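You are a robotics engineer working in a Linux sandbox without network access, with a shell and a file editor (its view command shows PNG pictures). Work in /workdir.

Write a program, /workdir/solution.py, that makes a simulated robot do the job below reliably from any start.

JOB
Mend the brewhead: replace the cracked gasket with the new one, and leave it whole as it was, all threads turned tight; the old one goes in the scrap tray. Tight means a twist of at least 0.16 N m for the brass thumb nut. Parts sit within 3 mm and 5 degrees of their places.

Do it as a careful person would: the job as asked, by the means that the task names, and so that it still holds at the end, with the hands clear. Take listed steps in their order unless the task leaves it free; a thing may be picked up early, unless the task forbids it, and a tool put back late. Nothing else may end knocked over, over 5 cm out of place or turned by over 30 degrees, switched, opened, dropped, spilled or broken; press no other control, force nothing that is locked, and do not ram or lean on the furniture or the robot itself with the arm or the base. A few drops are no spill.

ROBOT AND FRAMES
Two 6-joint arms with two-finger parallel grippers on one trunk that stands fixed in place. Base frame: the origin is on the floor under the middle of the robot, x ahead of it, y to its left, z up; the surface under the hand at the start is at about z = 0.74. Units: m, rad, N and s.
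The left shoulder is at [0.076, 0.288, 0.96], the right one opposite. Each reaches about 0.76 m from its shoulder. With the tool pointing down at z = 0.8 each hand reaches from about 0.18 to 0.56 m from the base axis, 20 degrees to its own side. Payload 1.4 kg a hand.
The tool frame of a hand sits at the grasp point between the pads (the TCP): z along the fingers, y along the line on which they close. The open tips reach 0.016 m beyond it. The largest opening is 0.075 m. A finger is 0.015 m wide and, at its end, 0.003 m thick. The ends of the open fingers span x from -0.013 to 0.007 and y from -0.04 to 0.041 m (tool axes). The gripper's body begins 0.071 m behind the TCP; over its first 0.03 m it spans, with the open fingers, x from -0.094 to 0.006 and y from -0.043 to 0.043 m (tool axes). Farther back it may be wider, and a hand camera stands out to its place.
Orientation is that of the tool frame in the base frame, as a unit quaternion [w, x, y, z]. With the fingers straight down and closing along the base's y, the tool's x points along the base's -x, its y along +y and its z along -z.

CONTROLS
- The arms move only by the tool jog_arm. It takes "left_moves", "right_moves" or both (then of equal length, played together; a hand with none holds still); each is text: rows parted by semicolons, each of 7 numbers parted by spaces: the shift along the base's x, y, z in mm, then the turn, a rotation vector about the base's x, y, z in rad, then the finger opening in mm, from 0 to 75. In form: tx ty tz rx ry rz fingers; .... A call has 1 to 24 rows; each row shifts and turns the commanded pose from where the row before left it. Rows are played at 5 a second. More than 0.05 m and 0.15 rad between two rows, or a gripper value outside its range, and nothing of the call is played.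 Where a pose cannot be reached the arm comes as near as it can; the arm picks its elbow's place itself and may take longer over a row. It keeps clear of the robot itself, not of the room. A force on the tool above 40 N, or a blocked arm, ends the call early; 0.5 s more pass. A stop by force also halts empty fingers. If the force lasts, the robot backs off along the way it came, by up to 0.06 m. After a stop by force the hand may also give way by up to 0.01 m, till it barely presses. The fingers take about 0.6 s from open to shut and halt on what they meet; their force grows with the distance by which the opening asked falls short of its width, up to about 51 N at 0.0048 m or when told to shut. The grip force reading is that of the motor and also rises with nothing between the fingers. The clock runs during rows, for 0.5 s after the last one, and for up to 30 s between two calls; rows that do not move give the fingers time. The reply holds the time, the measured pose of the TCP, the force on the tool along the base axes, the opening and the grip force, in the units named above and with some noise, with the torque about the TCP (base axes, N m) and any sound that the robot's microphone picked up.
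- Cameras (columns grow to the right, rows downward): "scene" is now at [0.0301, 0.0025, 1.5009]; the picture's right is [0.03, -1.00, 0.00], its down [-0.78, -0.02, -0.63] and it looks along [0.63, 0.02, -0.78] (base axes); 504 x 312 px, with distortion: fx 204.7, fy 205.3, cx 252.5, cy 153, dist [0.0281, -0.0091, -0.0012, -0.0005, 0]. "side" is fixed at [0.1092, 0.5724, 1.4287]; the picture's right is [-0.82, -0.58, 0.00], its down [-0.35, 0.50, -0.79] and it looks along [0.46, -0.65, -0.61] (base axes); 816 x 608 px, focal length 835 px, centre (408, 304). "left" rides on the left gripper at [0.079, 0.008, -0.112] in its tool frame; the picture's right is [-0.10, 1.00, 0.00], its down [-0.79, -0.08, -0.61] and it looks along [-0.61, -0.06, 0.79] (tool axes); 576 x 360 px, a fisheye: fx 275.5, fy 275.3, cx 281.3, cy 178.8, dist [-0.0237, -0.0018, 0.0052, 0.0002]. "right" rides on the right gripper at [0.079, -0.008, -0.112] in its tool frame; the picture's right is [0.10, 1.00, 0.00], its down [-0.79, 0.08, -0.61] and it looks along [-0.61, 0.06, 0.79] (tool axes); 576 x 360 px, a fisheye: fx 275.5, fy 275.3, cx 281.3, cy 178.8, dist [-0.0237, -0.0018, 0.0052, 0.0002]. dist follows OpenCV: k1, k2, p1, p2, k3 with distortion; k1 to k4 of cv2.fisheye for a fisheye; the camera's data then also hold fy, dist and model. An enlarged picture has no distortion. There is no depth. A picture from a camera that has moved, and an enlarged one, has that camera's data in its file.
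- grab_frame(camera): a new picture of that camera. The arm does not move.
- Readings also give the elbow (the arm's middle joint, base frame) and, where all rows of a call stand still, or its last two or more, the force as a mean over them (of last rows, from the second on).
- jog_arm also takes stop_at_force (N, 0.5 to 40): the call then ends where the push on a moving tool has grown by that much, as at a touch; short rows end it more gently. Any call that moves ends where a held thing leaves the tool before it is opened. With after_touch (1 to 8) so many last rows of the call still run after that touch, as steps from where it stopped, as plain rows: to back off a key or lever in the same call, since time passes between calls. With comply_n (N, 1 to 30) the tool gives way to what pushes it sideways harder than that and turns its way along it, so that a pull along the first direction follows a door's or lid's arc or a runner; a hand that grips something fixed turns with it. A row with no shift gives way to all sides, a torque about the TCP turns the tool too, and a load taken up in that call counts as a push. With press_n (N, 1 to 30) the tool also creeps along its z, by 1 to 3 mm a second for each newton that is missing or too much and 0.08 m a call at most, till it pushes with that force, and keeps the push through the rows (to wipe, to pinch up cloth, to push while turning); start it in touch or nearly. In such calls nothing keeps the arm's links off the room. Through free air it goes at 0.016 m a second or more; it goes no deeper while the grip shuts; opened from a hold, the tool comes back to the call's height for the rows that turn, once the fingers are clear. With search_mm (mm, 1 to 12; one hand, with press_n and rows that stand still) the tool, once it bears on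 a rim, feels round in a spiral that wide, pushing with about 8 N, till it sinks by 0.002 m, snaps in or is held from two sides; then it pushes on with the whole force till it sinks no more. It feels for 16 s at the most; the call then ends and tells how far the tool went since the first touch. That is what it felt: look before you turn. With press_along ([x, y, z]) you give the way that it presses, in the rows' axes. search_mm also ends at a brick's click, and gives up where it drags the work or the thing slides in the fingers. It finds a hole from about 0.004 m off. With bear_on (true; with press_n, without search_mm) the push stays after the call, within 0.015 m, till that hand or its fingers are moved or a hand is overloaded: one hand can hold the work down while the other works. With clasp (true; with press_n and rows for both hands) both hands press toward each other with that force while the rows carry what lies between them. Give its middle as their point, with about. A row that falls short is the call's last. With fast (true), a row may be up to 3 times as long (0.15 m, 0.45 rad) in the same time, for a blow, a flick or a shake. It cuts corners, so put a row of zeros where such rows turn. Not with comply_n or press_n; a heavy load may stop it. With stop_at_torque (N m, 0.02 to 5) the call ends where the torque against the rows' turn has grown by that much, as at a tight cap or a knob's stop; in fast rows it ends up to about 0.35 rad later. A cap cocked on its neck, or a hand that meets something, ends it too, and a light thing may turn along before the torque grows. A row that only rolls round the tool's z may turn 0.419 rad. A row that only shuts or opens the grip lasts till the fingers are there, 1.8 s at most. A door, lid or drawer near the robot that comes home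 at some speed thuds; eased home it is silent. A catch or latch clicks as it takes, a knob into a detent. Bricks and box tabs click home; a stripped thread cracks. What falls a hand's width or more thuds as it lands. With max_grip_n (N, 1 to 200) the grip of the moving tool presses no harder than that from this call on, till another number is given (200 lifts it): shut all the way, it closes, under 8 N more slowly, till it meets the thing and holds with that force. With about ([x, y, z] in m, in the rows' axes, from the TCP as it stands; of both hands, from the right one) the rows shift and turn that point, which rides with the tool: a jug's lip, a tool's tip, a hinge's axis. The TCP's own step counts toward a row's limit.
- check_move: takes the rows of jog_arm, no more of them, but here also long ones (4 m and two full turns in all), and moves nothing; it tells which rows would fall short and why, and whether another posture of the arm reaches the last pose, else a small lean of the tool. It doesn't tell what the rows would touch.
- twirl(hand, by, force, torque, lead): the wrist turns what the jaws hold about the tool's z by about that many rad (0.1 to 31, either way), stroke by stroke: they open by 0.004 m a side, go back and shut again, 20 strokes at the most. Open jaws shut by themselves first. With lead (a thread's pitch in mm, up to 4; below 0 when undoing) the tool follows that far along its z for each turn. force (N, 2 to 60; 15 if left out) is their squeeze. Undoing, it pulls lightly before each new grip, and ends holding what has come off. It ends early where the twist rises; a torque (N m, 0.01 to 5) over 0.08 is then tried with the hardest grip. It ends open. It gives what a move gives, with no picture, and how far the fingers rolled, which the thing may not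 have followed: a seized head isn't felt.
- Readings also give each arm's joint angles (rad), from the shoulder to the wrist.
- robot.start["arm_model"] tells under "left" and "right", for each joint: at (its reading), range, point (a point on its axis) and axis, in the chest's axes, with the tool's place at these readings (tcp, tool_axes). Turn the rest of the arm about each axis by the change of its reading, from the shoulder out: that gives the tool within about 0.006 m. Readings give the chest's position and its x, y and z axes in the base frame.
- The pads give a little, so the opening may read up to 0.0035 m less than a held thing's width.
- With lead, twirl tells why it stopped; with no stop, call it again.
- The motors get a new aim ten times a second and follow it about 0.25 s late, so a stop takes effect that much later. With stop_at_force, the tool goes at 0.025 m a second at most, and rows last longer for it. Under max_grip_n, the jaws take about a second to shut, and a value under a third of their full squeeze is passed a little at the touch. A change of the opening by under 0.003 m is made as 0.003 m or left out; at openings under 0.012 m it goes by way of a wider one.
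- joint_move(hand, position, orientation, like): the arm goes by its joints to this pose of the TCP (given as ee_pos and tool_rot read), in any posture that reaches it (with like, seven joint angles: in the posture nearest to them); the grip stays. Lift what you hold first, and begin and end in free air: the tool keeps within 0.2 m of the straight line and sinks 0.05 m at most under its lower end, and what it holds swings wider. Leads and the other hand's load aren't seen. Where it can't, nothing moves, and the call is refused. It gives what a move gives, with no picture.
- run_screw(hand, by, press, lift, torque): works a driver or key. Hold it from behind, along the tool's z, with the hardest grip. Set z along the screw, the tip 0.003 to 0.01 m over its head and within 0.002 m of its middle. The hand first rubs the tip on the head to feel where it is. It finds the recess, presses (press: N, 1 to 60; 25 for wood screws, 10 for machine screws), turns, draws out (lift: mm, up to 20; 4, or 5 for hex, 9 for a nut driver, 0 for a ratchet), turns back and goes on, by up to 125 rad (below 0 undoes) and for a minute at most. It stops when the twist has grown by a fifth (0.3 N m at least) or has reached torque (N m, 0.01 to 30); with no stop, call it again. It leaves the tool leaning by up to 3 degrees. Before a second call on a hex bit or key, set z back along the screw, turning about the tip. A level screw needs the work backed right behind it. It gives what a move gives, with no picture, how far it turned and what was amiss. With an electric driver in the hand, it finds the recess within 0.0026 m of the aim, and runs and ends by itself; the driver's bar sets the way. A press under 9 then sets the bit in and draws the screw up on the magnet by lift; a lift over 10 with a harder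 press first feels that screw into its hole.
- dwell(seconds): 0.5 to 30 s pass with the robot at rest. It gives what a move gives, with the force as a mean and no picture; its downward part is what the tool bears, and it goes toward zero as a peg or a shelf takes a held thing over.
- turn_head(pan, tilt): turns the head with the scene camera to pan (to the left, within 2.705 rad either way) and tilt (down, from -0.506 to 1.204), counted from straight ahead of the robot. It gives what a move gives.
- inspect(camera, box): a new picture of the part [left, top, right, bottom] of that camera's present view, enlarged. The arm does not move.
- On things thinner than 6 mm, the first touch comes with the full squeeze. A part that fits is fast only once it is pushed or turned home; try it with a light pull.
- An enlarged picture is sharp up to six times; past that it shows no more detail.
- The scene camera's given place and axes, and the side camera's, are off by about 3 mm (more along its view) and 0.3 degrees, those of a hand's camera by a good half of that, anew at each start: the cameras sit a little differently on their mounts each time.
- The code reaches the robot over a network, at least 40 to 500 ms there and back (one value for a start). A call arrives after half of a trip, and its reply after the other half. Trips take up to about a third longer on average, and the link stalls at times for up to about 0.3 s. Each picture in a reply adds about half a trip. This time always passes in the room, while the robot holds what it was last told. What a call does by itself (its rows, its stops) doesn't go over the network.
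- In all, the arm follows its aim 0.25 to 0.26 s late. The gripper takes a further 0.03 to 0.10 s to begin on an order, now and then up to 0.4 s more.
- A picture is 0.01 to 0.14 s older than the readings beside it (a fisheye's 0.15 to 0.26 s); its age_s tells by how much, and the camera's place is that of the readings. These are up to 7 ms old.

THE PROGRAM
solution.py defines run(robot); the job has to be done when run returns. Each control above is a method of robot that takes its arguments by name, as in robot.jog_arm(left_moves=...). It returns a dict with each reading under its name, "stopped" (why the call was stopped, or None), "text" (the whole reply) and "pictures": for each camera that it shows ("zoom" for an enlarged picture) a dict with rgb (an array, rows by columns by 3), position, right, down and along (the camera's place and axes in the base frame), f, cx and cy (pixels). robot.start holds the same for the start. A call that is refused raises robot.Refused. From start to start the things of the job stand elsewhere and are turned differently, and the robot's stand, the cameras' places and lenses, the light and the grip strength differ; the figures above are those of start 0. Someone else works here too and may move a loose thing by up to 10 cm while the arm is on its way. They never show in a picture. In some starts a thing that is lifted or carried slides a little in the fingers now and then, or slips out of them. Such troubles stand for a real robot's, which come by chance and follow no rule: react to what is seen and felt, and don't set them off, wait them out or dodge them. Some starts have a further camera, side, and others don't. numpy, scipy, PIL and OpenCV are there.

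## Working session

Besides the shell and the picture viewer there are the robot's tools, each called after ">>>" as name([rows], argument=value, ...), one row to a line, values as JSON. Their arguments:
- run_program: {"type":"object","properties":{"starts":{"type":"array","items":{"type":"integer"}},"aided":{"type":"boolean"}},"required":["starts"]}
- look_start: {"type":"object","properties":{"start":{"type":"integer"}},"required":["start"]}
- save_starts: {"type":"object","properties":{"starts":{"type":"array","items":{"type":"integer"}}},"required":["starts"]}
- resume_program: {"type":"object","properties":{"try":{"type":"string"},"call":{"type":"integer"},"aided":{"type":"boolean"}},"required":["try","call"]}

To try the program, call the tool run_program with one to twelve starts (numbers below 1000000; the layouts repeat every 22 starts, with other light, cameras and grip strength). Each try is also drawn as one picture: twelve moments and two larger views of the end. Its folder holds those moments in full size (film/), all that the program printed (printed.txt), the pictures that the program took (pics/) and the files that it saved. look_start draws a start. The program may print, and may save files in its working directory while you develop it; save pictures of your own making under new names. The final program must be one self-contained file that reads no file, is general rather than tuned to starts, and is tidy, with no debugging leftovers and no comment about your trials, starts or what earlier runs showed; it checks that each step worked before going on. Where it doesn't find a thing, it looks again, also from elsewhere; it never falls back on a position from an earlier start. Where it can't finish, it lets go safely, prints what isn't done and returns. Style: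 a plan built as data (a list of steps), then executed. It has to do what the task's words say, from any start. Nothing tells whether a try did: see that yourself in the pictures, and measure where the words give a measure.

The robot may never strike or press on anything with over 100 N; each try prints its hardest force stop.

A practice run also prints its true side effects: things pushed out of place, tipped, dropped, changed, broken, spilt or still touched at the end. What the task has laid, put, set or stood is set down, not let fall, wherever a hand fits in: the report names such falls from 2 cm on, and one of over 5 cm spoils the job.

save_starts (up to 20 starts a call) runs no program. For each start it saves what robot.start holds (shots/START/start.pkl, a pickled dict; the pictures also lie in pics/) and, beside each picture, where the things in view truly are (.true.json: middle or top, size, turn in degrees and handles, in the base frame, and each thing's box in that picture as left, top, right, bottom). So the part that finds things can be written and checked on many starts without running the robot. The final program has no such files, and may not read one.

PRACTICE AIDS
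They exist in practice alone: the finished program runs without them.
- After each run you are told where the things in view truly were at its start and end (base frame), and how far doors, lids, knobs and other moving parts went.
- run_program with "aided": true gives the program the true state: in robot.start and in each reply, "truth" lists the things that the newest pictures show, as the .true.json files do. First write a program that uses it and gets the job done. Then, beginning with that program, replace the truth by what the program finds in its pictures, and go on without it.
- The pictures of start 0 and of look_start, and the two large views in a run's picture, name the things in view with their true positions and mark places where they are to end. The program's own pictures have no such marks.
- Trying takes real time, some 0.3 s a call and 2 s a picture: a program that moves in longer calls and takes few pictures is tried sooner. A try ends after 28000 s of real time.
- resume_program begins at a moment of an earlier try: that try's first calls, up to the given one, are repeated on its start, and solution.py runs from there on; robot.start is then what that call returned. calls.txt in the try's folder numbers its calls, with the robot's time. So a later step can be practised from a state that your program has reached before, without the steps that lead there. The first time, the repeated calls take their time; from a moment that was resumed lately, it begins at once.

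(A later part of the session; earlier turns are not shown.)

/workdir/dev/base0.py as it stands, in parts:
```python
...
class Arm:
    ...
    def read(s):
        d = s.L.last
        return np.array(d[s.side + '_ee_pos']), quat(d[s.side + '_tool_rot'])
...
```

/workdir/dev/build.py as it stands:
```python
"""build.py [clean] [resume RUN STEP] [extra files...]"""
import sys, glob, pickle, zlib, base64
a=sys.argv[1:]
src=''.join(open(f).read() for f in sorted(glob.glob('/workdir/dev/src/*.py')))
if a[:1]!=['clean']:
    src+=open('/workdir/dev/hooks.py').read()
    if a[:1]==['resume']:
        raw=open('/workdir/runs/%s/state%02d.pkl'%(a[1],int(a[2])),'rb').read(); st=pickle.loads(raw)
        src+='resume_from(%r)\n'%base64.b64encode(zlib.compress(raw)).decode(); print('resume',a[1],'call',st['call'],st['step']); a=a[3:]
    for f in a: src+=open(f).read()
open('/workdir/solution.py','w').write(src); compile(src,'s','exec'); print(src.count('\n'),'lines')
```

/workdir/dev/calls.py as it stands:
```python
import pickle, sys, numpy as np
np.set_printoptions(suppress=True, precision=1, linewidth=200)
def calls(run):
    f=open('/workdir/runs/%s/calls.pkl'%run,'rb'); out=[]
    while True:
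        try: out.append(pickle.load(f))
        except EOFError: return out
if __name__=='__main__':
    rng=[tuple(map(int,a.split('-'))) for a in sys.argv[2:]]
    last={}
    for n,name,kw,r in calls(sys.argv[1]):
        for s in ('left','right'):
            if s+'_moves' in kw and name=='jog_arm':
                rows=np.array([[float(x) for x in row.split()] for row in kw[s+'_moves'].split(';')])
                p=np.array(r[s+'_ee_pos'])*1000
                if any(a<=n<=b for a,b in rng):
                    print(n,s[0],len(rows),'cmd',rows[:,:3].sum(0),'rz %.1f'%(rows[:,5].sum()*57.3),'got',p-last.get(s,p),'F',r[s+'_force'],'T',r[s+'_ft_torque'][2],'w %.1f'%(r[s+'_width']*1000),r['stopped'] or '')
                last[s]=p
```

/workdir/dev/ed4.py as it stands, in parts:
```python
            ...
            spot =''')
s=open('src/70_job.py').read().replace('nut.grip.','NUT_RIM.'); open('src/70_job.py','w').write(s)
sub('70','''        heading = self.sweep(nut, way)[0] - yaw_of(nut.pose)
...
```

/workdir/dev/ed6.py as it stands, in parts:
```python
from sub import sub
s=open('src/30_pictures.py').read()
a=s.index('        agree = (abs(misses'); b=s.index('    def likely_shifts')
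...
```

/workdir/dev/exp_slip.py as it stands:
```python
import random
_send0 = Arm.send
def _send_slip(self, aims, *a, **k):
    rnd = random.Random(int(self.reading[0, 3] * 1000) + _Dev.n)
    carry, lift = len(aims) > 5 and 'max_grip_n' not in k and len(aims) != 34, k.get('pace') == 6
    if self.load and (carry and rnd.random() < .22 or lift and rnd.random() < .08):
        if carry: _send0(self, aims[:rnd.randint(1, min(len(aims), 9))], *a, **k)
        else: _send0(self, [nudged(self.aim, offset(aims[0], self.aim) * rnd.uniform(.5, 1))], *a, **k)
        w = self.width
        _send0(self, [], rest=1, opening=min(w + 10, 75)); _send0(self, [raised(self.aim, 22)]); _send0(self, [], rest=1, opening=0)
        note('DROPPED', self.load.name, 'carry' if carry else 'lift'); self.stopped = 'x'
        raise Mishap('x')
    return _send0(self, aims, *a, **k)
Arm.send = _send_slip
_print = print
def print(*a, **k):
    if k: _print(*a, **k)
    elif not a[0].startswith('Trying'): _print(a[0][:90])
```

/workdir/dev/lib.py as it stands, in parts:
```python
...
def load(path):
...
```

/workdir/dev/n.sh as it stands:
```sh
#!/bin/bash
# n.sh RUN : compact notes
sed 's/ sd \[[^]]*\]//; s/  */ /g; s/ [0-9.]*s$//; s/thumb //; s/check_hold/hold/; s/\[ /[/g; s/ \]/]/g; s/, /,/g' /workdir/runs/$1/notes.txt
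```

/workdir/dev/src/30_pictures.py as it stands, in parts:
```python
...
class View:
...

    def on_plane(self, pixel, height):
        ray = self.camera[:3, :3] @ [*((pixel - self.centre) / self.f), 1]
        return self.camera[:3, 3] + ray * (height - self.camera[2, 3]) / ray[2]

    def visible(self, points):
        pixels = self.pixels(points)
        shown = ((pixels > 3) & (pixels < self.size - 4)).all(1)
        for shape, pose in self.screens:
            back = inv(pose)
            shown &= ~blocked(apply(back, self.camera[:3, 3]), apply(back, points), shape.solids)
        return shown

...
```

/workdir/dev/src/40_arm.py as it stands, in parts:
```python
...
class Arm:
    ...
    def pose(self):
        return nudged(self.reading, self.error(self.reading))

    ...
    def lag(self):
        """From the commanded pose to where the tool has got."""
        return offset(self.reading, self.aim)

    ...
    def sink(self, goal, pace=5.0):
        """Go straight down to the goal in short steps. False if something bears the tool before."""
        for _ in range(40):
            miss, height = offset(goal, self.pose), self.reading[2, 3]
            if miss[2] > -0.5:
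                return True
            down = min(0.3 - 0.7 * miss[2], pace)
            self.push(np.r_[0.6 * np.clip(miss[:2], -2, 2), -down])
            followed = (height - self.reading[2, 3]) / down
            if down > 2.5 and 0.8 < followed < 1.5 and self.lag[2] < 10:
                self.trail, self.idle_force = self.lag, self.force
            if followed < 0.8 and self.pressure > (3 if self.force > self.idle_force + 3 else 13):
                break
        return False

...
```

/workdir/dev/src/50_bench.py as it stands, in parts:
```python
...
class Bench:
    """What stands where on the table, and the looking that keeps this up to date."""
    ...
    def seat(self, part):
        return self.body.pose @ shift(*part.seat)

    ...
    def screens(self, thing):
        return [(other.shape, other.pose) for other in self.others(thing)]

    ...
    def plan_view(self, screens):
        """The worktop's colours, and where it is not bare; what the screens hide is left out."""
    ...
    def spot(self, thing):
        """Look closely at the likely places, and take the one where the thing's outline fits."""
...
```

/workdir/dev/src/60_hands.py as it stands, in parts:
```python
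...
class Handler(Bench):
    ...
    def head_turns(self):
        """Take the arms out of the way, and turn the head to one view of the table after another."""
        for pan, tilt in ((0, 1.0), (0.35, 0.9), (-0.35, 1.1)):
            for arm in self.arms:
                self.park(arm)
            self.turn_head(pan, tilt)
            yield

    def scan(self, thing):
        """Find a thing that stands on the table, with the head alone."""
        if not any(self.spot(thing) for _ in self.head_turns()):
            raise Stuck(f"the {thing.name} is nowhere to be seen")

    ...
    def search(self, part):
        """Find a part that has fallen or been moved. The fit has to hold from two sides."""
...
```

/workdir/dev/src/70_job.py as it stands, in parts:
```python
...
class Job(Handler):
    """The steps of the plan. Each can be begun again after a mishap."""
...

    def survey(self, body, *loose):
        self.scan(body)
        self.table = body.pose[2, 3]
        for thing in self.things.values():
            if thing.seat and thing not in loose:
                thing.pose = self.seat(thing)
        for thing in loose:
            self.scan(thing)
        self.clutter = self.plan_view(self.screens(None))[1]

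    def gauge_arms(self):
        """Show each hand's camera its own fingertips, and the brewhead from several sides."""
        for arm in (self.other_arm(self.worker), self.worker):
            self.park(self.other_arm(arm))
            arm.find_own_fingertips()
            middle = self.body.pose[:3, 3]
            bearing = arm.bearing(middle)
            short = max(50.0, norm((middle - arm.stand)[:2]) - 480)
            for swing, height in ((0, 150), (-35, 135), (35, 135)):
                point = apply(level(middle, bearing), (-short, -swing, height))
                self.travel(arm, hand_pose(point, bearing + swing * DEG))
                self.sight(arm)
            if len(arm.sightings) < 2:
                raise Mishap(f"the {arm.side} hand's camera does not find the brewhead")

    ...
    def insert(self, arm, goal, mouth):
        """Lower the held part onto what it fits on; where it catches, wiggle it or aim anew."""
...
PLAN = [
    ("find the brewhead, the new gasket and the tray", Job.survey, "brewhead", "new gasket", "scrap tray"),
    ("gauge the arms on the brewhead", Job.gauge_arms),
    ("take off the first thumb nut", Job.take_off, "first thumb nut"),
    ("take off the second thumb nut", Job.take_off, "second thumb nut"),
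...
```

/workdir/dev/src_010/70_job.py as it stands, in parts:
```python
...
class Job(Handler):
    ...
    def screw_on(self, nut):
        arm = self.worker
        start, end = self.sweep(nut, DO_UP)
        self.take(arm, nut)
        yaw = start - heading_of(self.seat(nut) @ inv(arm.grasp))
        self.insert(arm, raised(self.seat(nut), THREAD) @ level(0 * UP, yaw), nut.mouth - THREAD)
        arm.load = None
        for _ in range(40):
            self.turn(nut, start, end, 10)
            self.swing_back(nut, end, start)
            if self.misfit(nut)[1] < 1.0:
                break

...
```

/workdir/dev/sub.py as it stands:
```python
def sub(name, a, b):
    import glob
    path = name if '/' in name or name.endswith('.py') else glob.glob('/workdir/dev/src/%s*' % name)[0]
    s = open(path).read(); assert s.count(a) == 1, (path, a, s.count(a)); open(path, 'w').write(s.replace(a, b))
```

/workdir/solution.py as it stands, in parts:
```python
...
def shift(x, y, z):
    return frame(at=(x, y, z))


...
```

```bash
cd /workdir/dev; python3 - <<'E'
import sys,glob,re; sys.path.insert(0,'/workdir/dev')
from calls import calls
import numpy as np
for run in ('016_start76','017_start95'):
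    t=open('/workdir/runs/%s/notes.txt'%run).read()
    print(*['%s:%.0f'%(n,float(m.split()[2])) for n,m in re.findall(r'\[(\d+) \d+s\] sink .* trail \[([^\]]*)\]',t)][::4])
E
./n.sh 016_start76 | grep 'stroke' | sed -n '2p;6p;10p;14p;22p;28p' | cut -c1-130
```

```text
48:-1 63:4 76:6 88:6 101:4 127:6 160:9 172:9 184:9 198:18 214:18 292:20 362:2 426:17 465:19 542:2 605:3 655:2 668:3 680:3 692:3 705:3 739:1 761:1 773:1 821:4 834:4 846:4
48:3 61:3 73:3 86:7 98:7 127:9 159:11 171:11 183:11 195:11 211:11 296:10 365:10 484:3 585:3 655:10 714:8 832:1 864:5 876:5 888:5 900:5 912:5 963:1 975:1 987:1 999:1 1011:1 1058:5
[53 76s] stroke miss [1.1 -1.2 3.] lag [-0.3 -1.9 2.6] -> [-0.1 -0.5 2.9 -0.5 -0. -0.5] dz 0.63 w 26.9 F 0.1 T -0.09
[68 114s] stroke miss [0.2 0.1 1.2] lag [1.3 -2.9 6.] -> [-0.5 -0.6 5. -0.3 -0.1 -0.5] dz -0.63 w 26.9 F -0.3 T -0.11
[80 148s] stroke miss [-0.7 0.5 -0.9] lag [0.6 -2.5 5.5] -> [-1.4 -0.4 2.8 -0.3 0.6 -0.7] dz -2.37 w 26.9 F -0.2 T -0.08
[92 184s] stroke miss [-0.3 0.4 -3.9] lag [1.2 -2.8 5.4] -> [-1.1 -0.5 3.6 -0.6 0.6 -0.7] dz -1.45 w 26.9 F 0.6 T -0.08
[155 292s] stroke miss [2.1 0.1 2.8] lag [2.8 -3.5 12.3] -> [0. -3.9 8.9 -0.6 -0.2 -0.7] dz -3.07 w 26.9 F -0.3 T -0.07
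[173 346s] stroke miss [-0. -1. 0.6] lag [2. -5. 13.4] -> [-1.7 -3.1 11.5 -0.4 0.2 -0.8] dz -1.53 w 26.9 F 0.5 T -0.09
```

```bash
cd /workdir/dev; python3 - <<'E'
import sys,glob,re; sys.path.insert(0,'/workdir/dev')
from calls import calls
import numpy as np
from sub import sub
sub('40',' and self.lag[2] < 10:',':')
sub('70','lag = np.clip((lag + arm.lag[:3]) / 2, -10, 10)','lag = (lag + arm.lag[:3]) / 2')
import pickle
run='016_start76'; z=pickle.load(open('/workdir/runs/%s/state00.pkl'%run,'rb'))['start']['left_ee_pos'][2]*1000; o=[]
for n,name,kw,r in calls(run):
    if name=='jog_arm' and 'left_moves' in kw:
        rows=np.array([[float(x) for x in w.split()] for w in kw['left_moves'].split(';')]); z+=rows[:,2].sum()
        if 101<=n<=122 or 136<=n<=152 or 190<=n<=222: o.append('%d:%dr %+.0f L%.0f F%.0f w%.0f;'%(n,len(rows),rows[:,2].sum(),r['left_ee_pos'][2]*1000-z,r['left_force'][2],r['left_width']*1000))
print(*o)
E
```

```text
101:1r -2 L4 F-0 w46; 102:15r -2 L4 F-0 w26; 103:16r +5 L8 F-0 w46; 105:15r -2 L7 F-0 w27; 106:2r +18 L-10 F-8 w27; 107:16r -16 L9 F0 w46; 109:15r -2 L9 F0 w25; 110:2r +18 L-8 F-5 w25; 111:16r -17 L8 F2 w45; 113:15r -2 L7 F-0 w27; 114:2r +18 L3 F-1 w27; 115:3r +18 L5 F-2 w27; 118:15r -90 L2 F-1 w27; 121:1r -5 L5 F-1 w27; 122:1r -5 L6 F0 w27; 136:12r +1 L4 F-2 w45; 138:13r +2 L10 F1 w45; 141:1r -5 L5 F1 w45; 142:1r +0 L6 F-0 w45; 143:1r +0 L6 F0 w45; 144:1r -5 L9 F2 w45; 145:1r -5 L6 F1 w45; 146:1r -5 L9 F1 w45; 147:1r -5 L8 F0 w45; 148:1r -5 L9 F2 w45; 149:1r -3 L10 F0 w45; 150:1r -1 L9 F-0 w45; 152:15r -2 L6 F1 w26; 190:16r +2 L16 F0 w46; 192:15r -2 L12 F-0 w27; 193:16r +1 L17 F1 w46; 195:15r -2 L15 F-0 w26; 196:17r +2 L19 F1 w46; 198:1r -1 L18 F-1 w46; 199:15r -2 L17 F-1 w27; 200:2r +18 L-0 F-8 w27; 201:16r -16 L18 F0 w46; 203:15r -2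 L16 F1 w26; 204:2r +18 L-1 F-4 w26; 205:16r -16 L18 F-1 w46; 207:15r -2 L16 F0 w27; 208:2r +18 L-1 F-7 w27; 209:16r -17 L21 F2 w46; 211:15r -2 L16 F0 w26; 212:2r +18 L-1 F-8 w26; 213:17r -18 L19 F1 w46; 215:15r -2 L17 F-1 w27; 216:2r +18 L12 F-1 w27; 217:3r +18 L8 F-2 w27; 220:14r -78 L13 F0 w27;
```

```bash
cd /workdir/dev; python3 - <<'E'
from sub import sub
sub('70','''        lag = arm.trail[:3]
''','')
sub('70','BACKLASH - lag[2]','BACKLASH - arm.trail[2]')
sub('70','shift(*-lag) @','shift(*-arm.trail[:3]) @')
sub('70','lag = (lag + arm.lag[:3]) / 2','arm.trail = (arm.trail + arm.lag) / 2')
E
python3 build.py clean; cd ..; awk 'length>120 {print FNR": "length}' solution.py; python3 -m pyflakes solution.py; python3 -m pycodestyle --max-line-length=120 solution.py 2>&1 | head -5; python3 - <<'E'
import ast,re,collections
s=open('/workdir/solution.py').read(); t=ast.parse(s)
names=[n.name for n in ast.walk(t) if isinstance(n,(ast.FunctionDef,ast.ClassDef))]+[n.id for n in ast.walk(t) if isinstance(n,ast.Name) and isinstance(n.ctx,ast.Store)]+[n.attr for n in ast.walk(t) if isinstance(n,ast.Attribute) and isinstance(n.ctx,ast.Store)]
print([n for n in set(names) if len(re.findall(r'\b%s\b'%n,s))<2])
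print([ (s[:m.start()].count('\n'), m.group(1).count('\n')) for m in re.finditer(r'(\n+)(# ---|def |class |@)',s) if m.group(1).count('\n') not in (3,) and not s[:m.start()].split('\n')[-1].startswith(('# ---','@'))])
E
```

```text
1552 lines
python3.13: No module named pycodestyle
['on_plane']
[]
python3.13: No module named pyflakes
```

```bash
cd /workdir/dev; python3 - <<'E'
from sub import sub
s=open('src/30_pictures.py').read()
sub('30',s[s.index('    def on_plane'):s.index('    def visible')],'')
E
python3 build.py
```

```text
1685 lines
```

>>> run_program(starts=[99,68,110,111,113,114,115,116,117,118,119,120])

```text
start 99: the program ran to its end; ended at 1532 s after 886 calls; force stops 0; side effects: none; picture: runs/018_start99/film.png
truly, at the start (base frame, m): new gasket middle [0.461, -0.012, 0.746], turned -54.0 degrees; shower screen middle [0.55, 0.13, 0.807], turned -90.0 degrees; black clamp plate middle [0.55, 0.13, 0.81], turned -90.0 degrees; brass thumb nut middle [0.55, 0.176, 0.824], turned -90.0 degrees; brass thumb nut middle [0.55, 0.084, 0.824], turned -90.0 degrees; cracked gasket middle [0.55, 0.13, 0.796], turned -90.0 degrees; scrap tray top [0.55, -0.19, 0.744], turned -90.0 degrees; scrap tray middle [0.55, -0.19, 0.752], turned -90.0 degrees
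truly, at the end (base frame, m): new gasket middle [0.551, 0.13, 0.796], turned -58.0 degrees; shower screen middle [0.551, 0.13, 0.807], turned -90.0 degrees; black clamp plate middle [0.551, 0.13, 0.81], turned -90.0 degrees; brass thumb nut middle [0.55, 0.176, 0.824], turned 65.0 degrees; brass thumb nut middle [0.55, 0.084, 0.824], turned 40.0 degrees; cracked gasket middle [0.552, -0.19, 0.75], turned -99.0 degrees; scrap tray top [0.55, -0.19, 0.744], turned -90.0 degrees; scrap tray middle [0.55, -0.19, 0.752], turned -90.0 degrees
Trying to put the cracked gasket in the scrap tray: the cracked gasket was not where it was expected.
Trying to put the cracked gasket in the scrap tray: stopped in row 9 (right hand): the held thing left the tool; the commanded pose is now the measured one.
The brewhead is mended, and the cracked gasket lies in the scrap tray.

start 68: the program ran to its end; ended at 1578 s after 851 calls; force stops 0; side effects: none; picture: runs/018_start68/film.png
truly, at the start (base frame, m): new gasket middle [0.477, -0.054, 0.746], turned -84.0 degrees; shower screen middle [0.55, 0.13, 0.807], turned -90.0 degrees; black clamp plate middle [0.55, 0.13, 0.81], turned -90.0 degrees; brass thumb nut middle [0.55, 0.176, 0.824], turned -90.0 degrees; brass thumb nut middle [0.55, 0.084, 0.824], turned -90.0 degrees; cracked gasket middle [0.55, 0.13, 0.796], turned -90.0 degrees; scrap tray top [0.55, -0.19, 0.744], turned -90.0 degrees; scrap tray middle [0.55, -0.19, 0.752], turned -90.0 degrees
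truly, at the end (base frame, m): new gasket middle [0.55, 0.129, 0.796], turned -81.0 degrees; shower screen middle [0.551, 0.129, 0.807], turned -89.0 degrees; black clamp plate middle [0.551, 0.13, 0.81], turned -90.0 degrees; brass thumb nut middle [0.55, 0.176, 0.824], turned 83.0 degrees; brass thumb nut middle [0.55, 0.084, 0.824], turned 38.0 degrees; cracked gasket middle [0.551, -0.194, 0.75], turned -89.0 degrees; scrap tray top [0.551, -0.19, 0.744], turned -90.0 degrees; scrap tray middle [0.551, -0.19, 0.752], turned -90.0 degrees
Trying to screw on the second thumb nut: the fingers met something above the second thumb nut.
The brewhead is mended, and the cracked gasket lies in the scrap tray.

start 110: the program ran to its end; ended at 1551 s after 764 calls; force stops 0; side effects: none; picture: runs/018_start110/film.png
truly, at the start (base frame, m): new gasket middle [0.496, -0.061, 0.746], turned -95.0 degrees; shower screen middle [0.55, 0.13, 0.807], turned -90.0 degrees; black clamp plate middle [0.55, 0.13, 0.81], turned -90.0 degrees; brass thumb nut middle [0.55, 0.176, 0.824], turned -90.0 degrees; brass thumb nut middle [0.55, 0.084, 0.824], turned -90.0 degrees; cracked gasket middle [0.55, 0.13, 0.796], turned -90.0 degrees; scrap tray top [0.55, -0.19, 0.744], turned -90.0 degrees; scrap tray middle [0.55, -0.19, 0.752], turned -90.0 degrees; leaflet middle [0.715, 0.12, 0.873], turned -91.0 degrees
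truly, at the end (base frame, m): new gasket middle [0.551, 0.131, 0.796], turned -99.0 degrees; shower screen middle [0.551, 0.131, 0.807], turned -89.0 degrees; black clamp plate middle [0.549, 0.13, 0.81], turned -89.0 degrees; brass thumb nut middle [0.55, 0.176, 0.824], turned 64.0 degrees; brass thumb nut middle [0.55, 0.084, 0.824], turned 68.0 degrees; cracked gasket middle [0.551, -0.195, 0.75], turned -90.0 degrees; scrap tray top [0.55, -0.19, 0.744], turned -90.0 degrees; scrap tray middle [0.55, -0.19, 0.752], turned -90.0 degrees
The brewhead is mended, and the cracked gasket lies in the scrap tray.

start 111: the program ran to its end; ended at 1642 s after 847 calls; force stops 0; side effects: none; picture: runs/018_start111/film.png
truly, at the start (base frame, m): new gasket middle [0.498, -0.03, 0.746], turned -80.0 degrees; shower screen middle [0.55, 0.13, 0.807], turned -90.0 degrees; black clamp plate middle [0.55, 0.13, 0.81], turned -90.0 degrees; brass thumb nut middle [0.55, 0.176, 0.824], turned -90.0 degrees; brass thumb nut middle [0.55, 0.084, 0.824], turned -90.0 degrees; cracked gasket middle [0.55, 0.13, 0.796], turned -90.0 degrees; scrap tray top [0.55, -0.19, 0.744], turned -90.0 degrees; scrap tray middle [0.55, -0.19, 0.752], turned -90.0 degrees
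truly, at the end (base frame, m): new gasket middle [0.551, 0.13, 0.796], turned -83.0 degrees; shower screen middle [0.551, 0.13, 0.807], turned -88.0 degrees; black clamp plate middle [0.549, 0.13, 0.81], turned -90.0 degrees; brass thumb nut middle [0.55, 0.176, 0.824], turned 66.0 degrees; brass thumb nut middle [0.55, 0.084, 0.824], turned 57.0 degrees; cracked gasket middle [0.559, -0.191, 0.75], turned -90.0 degrees; scrap tray top [0.551, -0.19, 0.744], turned -90.0 degrees; scrap tray middle [0.551, -0.19, 0.752], turned -90.0 degrees
Trying to fit the new gasket: the new gasket was not where it was expected.
The brewhead is mended, and the cracked gasket lies in the scrap tray.

start 113: the program ran to its end; ended at 1421 s after 831 calls; force stops 0; side effects: none; picture: runs/018_start113/film.png
truly, at the start (base frame, m): new gasket middle [0.457, -0.047, 0.746], turned -113.0 degrees; shower screen middle [0.55, 0.13, 0.807], turned -90.0 degrees; black clamp plate middle [0.55, 0.13, 0.81], turned -90.0 degrees; brass thumb nut middle [0.55, 0.176, 0.824], turned -90.0 degrees; brass thumb nut middle [0.55, 0.084, 0.824], turned -90.0 degrees; cracked gasket middle [0.55, 0.13, 0.796], turned -90.0 degrees; scrap tray top [0.55, -0.19, 0.744], turned -90.0 degrees; scrap tray middle [0.55, -0.19, 0.752], turned -90.0 degrees
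truly, at the end (base frame, m): new gasket middle [0.551, 0.13, 0.796], turned -113.0 degrees; shower screen middle [0.551, 0.13, 0.807], turned -88.0 degrees; black clamp plate middle [0.55, 0.131, 0.81], turned -89.0 degrees; brass thumb nut middle [0.55, 0.176, 0.824], turned 53.0 degrees; brass thumb nut middle [0.55, 0.084, 0.824], turned 9.0 degrees; cracked gasket middle [0.55, -0.194, 0.75], turned -95.0 degrees; scrap tray top [0.55, -0.19, 0.744], turned -90.0 degrees; scrap tray middle [0.55, -0.19, 0.752], turned -90.0 degrees
Trying to screw on the second thumb nut: the second thumb nut was not where it was expected.
The brewhead is mended, and the cracked gasket lies in the scrap tray.

start 114: the program ran to its end; ended at 1742 s after 876 calls; force stops 0; side effects: none; picture: runs/018_start114/film.png
truly, at the start (base frame, m): new gasket middle [0.479, -0.057, 0.746], turned -81.0 degrees; shower screen middle [0.55, 0.13, 0.807], turned -90.0 degrees; black clamp plate middle [0.55, 0.13, 0.81], turned -90.0 degrees; brass thumb nut middle [0.55, 0.176, 0.824], turned -90.0 degrees; brass thumb nut middle [0.55, 0.084, 0.824], turned -90.0 degrees; cracked gasket middle [0.55, 0.13, 0.796], turned -90.0 degrees; scrap tray top [0.55, -0.19, 0.744], turned -90.0 degrees; scrap tray middle [0.55, -0.19, 0.752], turned -90.0 degrees
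truly, at the end (base frame, m): new gasket middle [0.551, 0.13, 0.796], turned -82.0 degrees; shower screen middle [0.551, 0.13, 0.807], turned -90.0 degrees; black clamp plate middle [0.55, 0.13, 0.81], turned -89.0 degrees; brass thumb nut middle [0.55, 0.176, 0.824], turned 65.0 degrees; brass thumb nut middle [0.55, 0.084, 0.824], turned 56.0 degrees; cracked gasket middle [0.553, -0.191, 0.75], turned -95.0 degrees; scrap tray top [0.55, -0.19, 0.744], turned -90.0 degrees; scrap tray middle [0.55, -0.19, 0.752], turned -90.0 degrees
Trying to fit the new gasket: the new gasket was not where it was expected.
The brewhead is mended, and the cracked gasket lies in the scrap tray.

start 115: the program ran to its end; ended at 1624 s after 822 calls; force stops 0; side effects: none; picture: runs/018_start115/film.png
truly, at the start (base frame, m): new gasket middle [0.484, -0.087, 0.746], turned -85.0 degrees; shower screen middle [0.55, 0.13, 0.807], turned -90.0 degrees; black clamp plate middle [0.55, 0.13, 0.81], turned -90.0 degrees; brass thumb nut middle [0.55, 0.176, 0.824], turned -90.0 degrees; brass thumb nut middle [0.55, 0.084, 0.824], turned -90.0 degrees; cracked gasket middle [0.55, 0.13, 0.796], turned -90.0 degrees; scrap tray top [0.55, -0.19, 0.744], turned -90.0 degrees; scrap tray middle [0.55, -0.19, 0.752], turned -90.0 degrees
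truly, at the end (base frame, m): new gasket middle [0.55, 0.13, 0.796], turned -83.0 degrees; shower screen middle [0.55, 0.129, 0.807], turned -86.0 degrees; black clamp plate middle [0.551, 0.13, 0.81], turned -90.0 degrees; brass thumb nut middle [0.55, 0.176, 0.824], turned 65.0 degrees; brass thumb nut middle [0.55, 0.084, 0.824], turned -44.0 degrees; cracked gasket middle [0.554, -0.193, 0.75], turned -94.0 degrees; scrap tray top [0.552, -0.189, 0.744], turned -90.0 degrees; scrap tray middle [0.552, -0.189, 0.752], turned -90.0 degrees
The brewhead is mended, and the cracked gasket lies in the scrap tray.

start 116: the program ran to its end; ended at 1348 s after 778 calls; force stops 0; side effects: none; picture: runs/018_start116/film.png
truly, at the start (base frame, m): new gasket middle [0.502, -0.051, 0.746], turned -111.0 degrees; shower screen middle [0.55, 0.13, 0.807], turned -90.0 degrees; black clamp plate middle [0.55, 0.13, 0.81], turned -90.0 degrees; brass thumb nut middle [0.55, 0.176, 0.824], turned -90.0 degrees; brass thumb nut middle [0.55, 0.084, 0.824], turned -90.0 degrees; cracked gasket middle [0.55, 0.13, 0.796], turned -90.0 degrees; scrap tray top [0.55, -0.19, 0.744], turned -90.0 degrees; scrap tray middle [0.55, -0.19, 0.752], turned -90.0 degrees
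truly, at the end (base frame, m): new gasket middle [0.551, 0.13, 0.796], turned -114.0 degrees; shower screen middle [0.551, 0.13, 0.807], turned -90.0 degrees; black clamp plate middle [0.55, 0.131, 0.81], turned -90.0 degrees; brass thumb nut middle [0.55, 0.176, 0.824], turned 65.0 degrees; brass thumb nut middle [0.55, 0.084, 0.824], turned 54.0 degrees; cracked gasket middle [0.554, -0.192, 0.75], turned -95.0 degrees; scrap tray top [0.55, -0.19, 0.744], turned -90.0 degrees; scrap tray middle [0.55, -0.19, 0.752], turned -90.0 degrees
The brewhead is mended, and the cracked gasket lies in the scrap tray.

start 117: the program ran to its end; ended at 1419 s after 778 calls; force stops 0; side effects: none; picture: runs/018_start117/film.png
truly, at the start (base frame, m): new gasket middle [0.453, -0.023, 0.746], turned -98.0 degrees; shower screen middle [0.55, 0.13, 0.807], turned -90.0 degrees; black clamp plate middle [0.55, 0.13, 0.81], turned -90.0 degrees; brass thumb nut middle [0.55, 0.176, 0.824], turned -90.0 degrees; brass thumb nut middle [0.55, 0.084, 0.824], turned -90.0 degrees; cracked gasket middle [0.55, 0.13, 0.796], turned -90.0 degrees; scrap tray top [0.55, -0.19, 0.744], turned -90.0 degrees; scrap tray middle [0.55, -0.19, 0.752], turned -90.0 degrees
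truly, at the end (base frame, m): new gasket middle [0.551, 0.13, 0.796], turned -100.0 degrees; shower screen middle [0.552, 0.13, 0.807], turned -88.0 degrees; black clamp plate middle [0.551, 0.129, 0.81], turned -90.0 degrees; brass thumb nut middle [0.55, 0.176, 0.824], turned 53.0 degrees; brass thumb nut middle [0.55, 0.084, 0.824], turned 57.0 degrees; cracked gasket middle [0.555, -0.191, 0.75], turned -93.0 degrees; scrap tray top [0.55, -0.19, 0.744], turned -90.0 degrees; scrap tray middle [0.55, -0.19, 0.752], turned -90.0 degrees
The brewhead is mended, and the cracked gasket lies in the scrap tray.

start 118: the program ran to its end; ended at 1424 s after 806 calls; force stops 0; side effects: none; picture: runs/018_start118/film.png
truly, at the start (base frame, m): new gasket middle [0.459, -0.066, 0.746], turned -76.0 degrees; shower screen middle [0.55, 0.13, 0.807], turned -90.0 degrees; black clamp plate middle [0.55, 0.13, 0.81], turned -90.0 degrees; brass thumb nut middle [0.55, 0.176, 0.824], turned -90.0 degrees; brass thumb nut middle [0.55, 0.084, 0.824], turned -90.0 degrees; cracked gasket middle [0.55, 0.13, 0.796], turned -90.0 degrees; scrap tray top [0.55, -0.19, 0.744], turned -90.0 degrees; scrap tray middle [0.55, -0.19, 0.752], turned -90.0 degrees
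truly, at the end (base frame, m): new gasket middle [0.551, 0.13, 0.796], turned -78.0 degrees; shower screen middle [0.55, 0.13, 0.807], turned -91.0 degrees; black clamp plate middle [0.55, 0.13, 0.81], turned -89.0 degrees; brass thumb nut middle [0.55, 0.176, 0.824], turned 65.0 degrees; brass thumb nut middle [0.55, 0.084, 0.824], turned 55.0 degrees; cracked gasket middle [0.554, -0.192, 0.75], turned -91.0 degrees; scrap tray top [0.55, -0.19, 0.744], turned -90.0 degrees; scrap tray middle [0.55, -0.19, 0.752], turned -90.0 degrees
Trying to put the clamp plate back: stopped in row 7 (left hand): the held thing left the tool; the commanded pose is now the measured one.
The brewhead is mended, and the cracked gasket lies in the scrap tray.

start 119: the program ran to its end; ended at 1343 s after 787 calls; force stops 0; side effects: none; picture: runs/018_start119/film.png
truly, at the start (base frame, m): new gasket middle [0.484, -0.006, 0.746], turned -54.0 degrees; shower screen middle [0.55, 0.13, 0.807], turned -90.0 degrees; black clamp plate middle [0.55, 0.13, 0.81], turned -90.0 degrees; brass thumb nut middle [0.55, 0.176, 0.824], turned -90.0 degrees; brass thumb nut middle [0.55, 0.084, 0.824], turned -90.0 degrees; cracked gasket middle [0.55, 0.13, 0.796], turned -90.0 degrees; scrap tray top [0.55, -0.19, 0.744], turned -90.0 degrees; scrap tray middle [0.55, -0.19, 0.752], turned -90.0 degrees
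truly, at the end (base frame, m): new gasket middle [0.551, 0.13, 0.796], turned -53.0 degrees; shower screen middle [0.551, 0.13, 0.807], turned -90.0 degrees; black clamp plate middle [0.55, 0.131, 0.81], turned -90.0 degrees; brass thumb nut middle [0.55, 0.176, 0.824], turned 67.0 degrees; brass thumb nut middle [0.55, 0.084, 0.824], turned 51.0 degrees; cracked gasket middle [0.551, -0.194, 0.75], turned -92.0 degrees; scrap tray top [0.55, -0.19, 0.744], turned -90.0 degrees; scrap tray middle [0.55, -0.19, 0.752], turned -90.0 degrees
The brewhead is mended, and the cracked gasket lies in the scrap tray.

start 120: the program ran to its end; ended at 1687 s after 806 calls; force stops 0; side effects: none; picture: runs/018_start120/film.png
truly, at the start (base frame, m): new gasket middle [0.501, -0.033, 0.746], turned -66.0 degrees; shower screen middle [0.55, 0.13, 0.807], turned -90.0 degrees; black clamp plate middle [0.55, 0.13, 0.81], turned -90.0 degrees; brass thumb nut middle [0.55, 0.176, 0.824], turned -90.0 degrees; brass thumb nut middle [0.55, 0.084, 0.824], turned -90.0 degrees; cracked gasket middle [0.55, 0.13, 0.796], turned -90.0 degrees; scrap tray top [0.55, -0.19, 0.744], turned -90.0 degrees; scrap tray middle [0.55, -0.19, 0.752], turned -90.0 degrees
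truly, at the end (base frame, m): new gasket middle [0.55, 0.129, 0.796], turned -65.0 degrees; shower screen middle [0.551, 0.129, 0.807], turned -90.0 degrees; black clamp plate middle [0.551, 0.13, 0.81], turned -90.0 degrees; brass thumb nut middle [0.55, 0.176, 0.824], turned 64.0 degrees; brass thumb nut middle [0.55, 0.084, 0.824], turned 81.0 degrees; cracked gasket middle [0.559, -0.19, 0.75], turned -97.0 degrees; scrap tray top [0.55, -0.19, 0.744], turned -90.0 degrees; scrap tray middle [0.55, -0.19, 0.752], turned -90.0 degrees
The brewhead is mended, and the cracked gasket lies in the scrap tray.
```

```bash
cd /workdir/dev; cat > tw.py <<'E'
import sys,glob; sys.path.insert(0,'/workdir/dev')
from calls import calls
import pickle
for run in sorted(glob.glob('/workdir/runs/%s_start*'%sys.argv[1])):
  run=run.split('/')[-1]; C=list(calls(run)); print(run[9:],end=': ')
  for st in (12,13):
    a=pickle.load(open('/workdir/runs/%s/state%02d.pkl'%(run,st),'rb'))['call']; b=pickle.load(open('/workdir/runs/%s/state%02d.pkl'%(run,st+1),'rb'))['call']
    print(*['%.0f'%(100*r['left_ft_torque'][2]) for n,name,kw,r in C if a<n<=b and name=='jog_arm' and r['left_width']<.03],end=' | ')
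  print()
E
python3 tw.py 018; ./n.sh 018_start68 | grep -B3 'met something' | cut -c1-140
```

```text
110: 1 19 21 27 31 29 48 | 21 24 30 34 33 33 30 58 | 
111: 1 23 16 31 30 28 37 33 68 | 5 23 21 24 25 29 28 33 28 39 52 | 
113: 1 18 22 14 27 28 35 31 44 | 5 18 21 29 30 24 32 32 72 | 
114: -1 19 24 30 27 27 30 36 64 | 5 18 29 27 27 29 31 63 | 
115: 8 23 29 34 26 25 38 59 | 6 23 23 28 30 28 35 33 31 63 | 
116: 12 26 27 31 36 37 34 53 | 12 16 20 19 22 25 29 36 30 32 50 | 
117: -2 23 19 30 27 35 35 33 67 | 3 25 23 33 31 36 38 51 | 
118: 0 20 28 23 27 34 32 42 66 | 15 17 28 24 26 31 35 32 66 | 
119: 4 25 27 30 30 36 30 68 | 0 13 19 25 21 21 27 34 31 33 57 | 
120: -13 7 26 24 21 30 32 28 33 33 55 | 7 19 22 31 23 34 35 32 62 | 
68: -7 19 26 26 33 29 31 57 | 4 27 24 28 20 13 11 -2 15 25 37 33 31 57 | 
99: 4 19 22 25 27 32 34 37 51 | -1 19 20 23 26 26 29 40 34 49 | 
[646 1196s] see True second nut [402.4 199. 748.8] y0 t0.0 | 
[649 1201s] trim [-0.7 -0.1 -0.1 -0.1 0.3 0.]
[650 1202s] sink False [0.5 0.1 20.6 -0.1 0.1 0.1] pressure 7.85 F 2.2 idle -1.0 trail [-7.4 5.8 -4.8 0.4 -0.4 -0.3]
[650 1202s] MISHAP the fingers met something above the second nut
```

View /workdir/runs/018_start119/film.png

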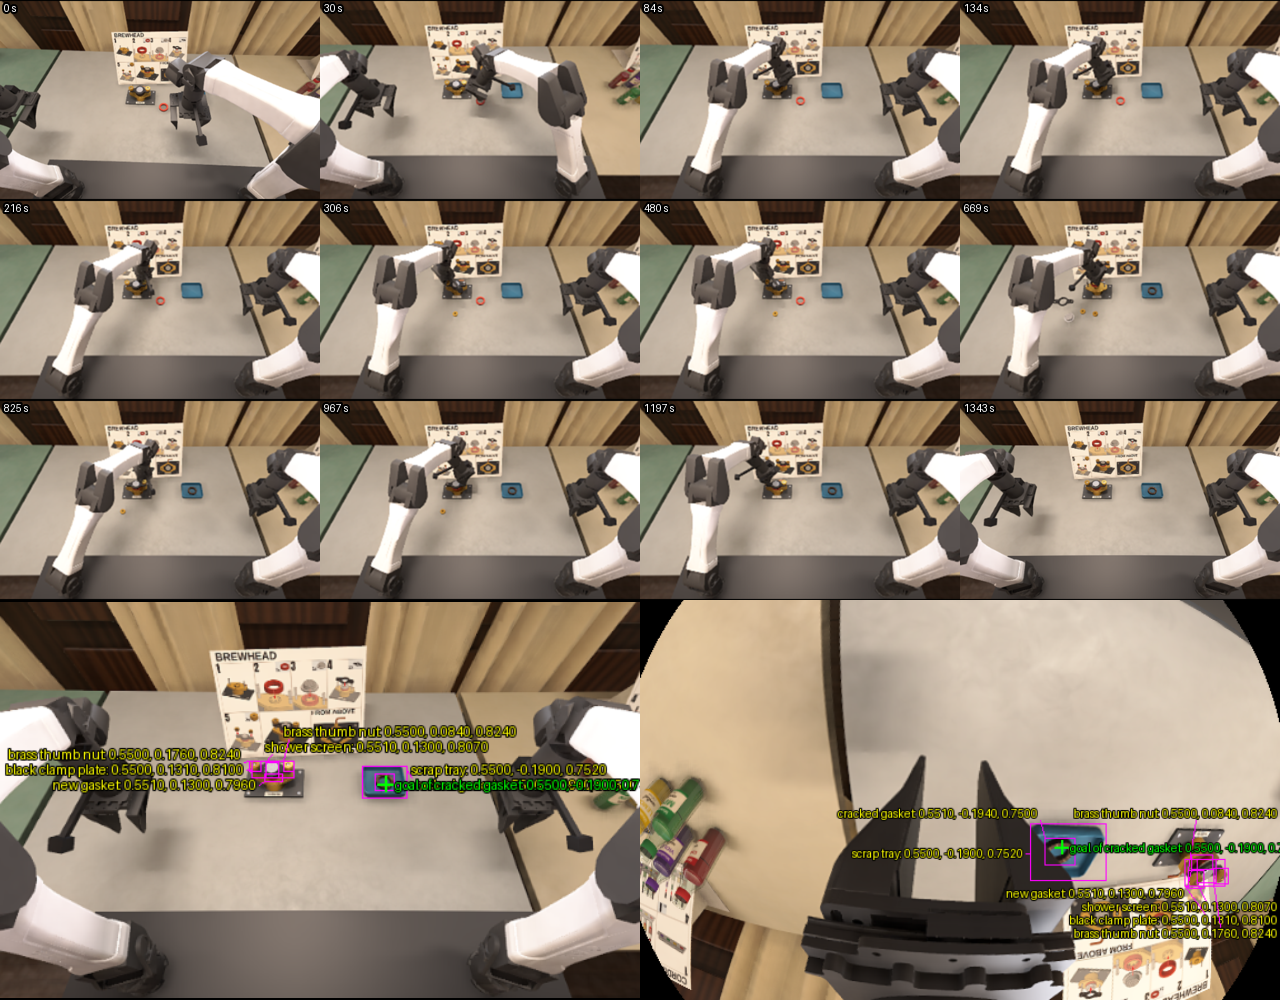

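```bash
cd /workdir/dev; rm -rf src_018; cp -r src src_018; cat > ed9.py <<'E'
from sub import sub
sub('40','''        for _ in range(40):
            miss, height''','''        stalls = 0
        for _ in range(40):
            miss, height''')
sub('40','''            if followed < 0.8 and self.pressure''','''            stalls = stalls + 1 if followed < 0.8 else 0
            if stalls > 1 and self.pressure''')
s=open('src/70_job.py').read()
sub('70',s[s.index('    def survey('):s.index('    def gauge_arms')],'''    def survey(self, body, tray, spare):
        self.scan(body)
        self.table = body.pose[2, 3]
        for part in self.things.values():
            if part.seat and part is not spare:
                part.pose = self.seat(part)
        self.scan(tray)
        self.gauge_arms()
        if not any(self.spot(spare) for _ in self.head_turns()):
            spare.pose = body.pose  # it may lie behind the brewhead, where only a hand's camera sees it
            self.search(spare)
            next(self.head_turns())
        self.clutter = self.plan_view(self.screens(None))[1]

''')
s=open('src/70_job.py').read()
sub('70',s[s.index('    def survey('):s.index('    def gauge_arms')],'''    def find_brewhead(self, *parts):
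        self.scan(self.body)
        self.table = self.body.pose[2, 3]
        for part in parts:
            part.pose = self.seat(part)

    def find_spare(self, part):
        """Find the part; whatever else stands on the table then is no part of the job."""
        if not any(self.spot(part) for _ in self.head_turns()):
            part.pose = self.body.pose  # it may lie behind the brewhead, where only a hand's camera sees it
            self.search(part)
            next(self.head_turns())
        self.clutter = self.plan_view(self.screens(None))[1]

''')
sub('70','''    ("find the brewhead, the new gasket and the tray", Job.survey, "brewhead", "new gasket", "scrap tray"),
    ("gauge the arms on the brewhead", Job.gauge_arms),
''','''    ("find the brewhead", Job.find_brewhead,
     "cracked gasket", "shower screen", "clamp plate", "first thumb nut", "second thumb nut"),
    ("find the scrap tray", Job.scan, "scrap tray"),
    ("gauge the arms on the brewhead", Job.gauge_arms),
    ("find the new gasket", Job.find_spare, "new gasket"),
''')
E
python3 ed9.py; sed -i 's/(12,13)/(14,15)/' tw.py; cat > exp_blind.py <<'E'
_spot = Bench.spot
Bench.spot = lambda self, t: False if t.name == 'new gasket' and int(self.table * 100) % 4 == 0 else _spot(self, t)
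E
python3 build.py exp_slip.py exp_blind.py
```

```text
1714 lines
```

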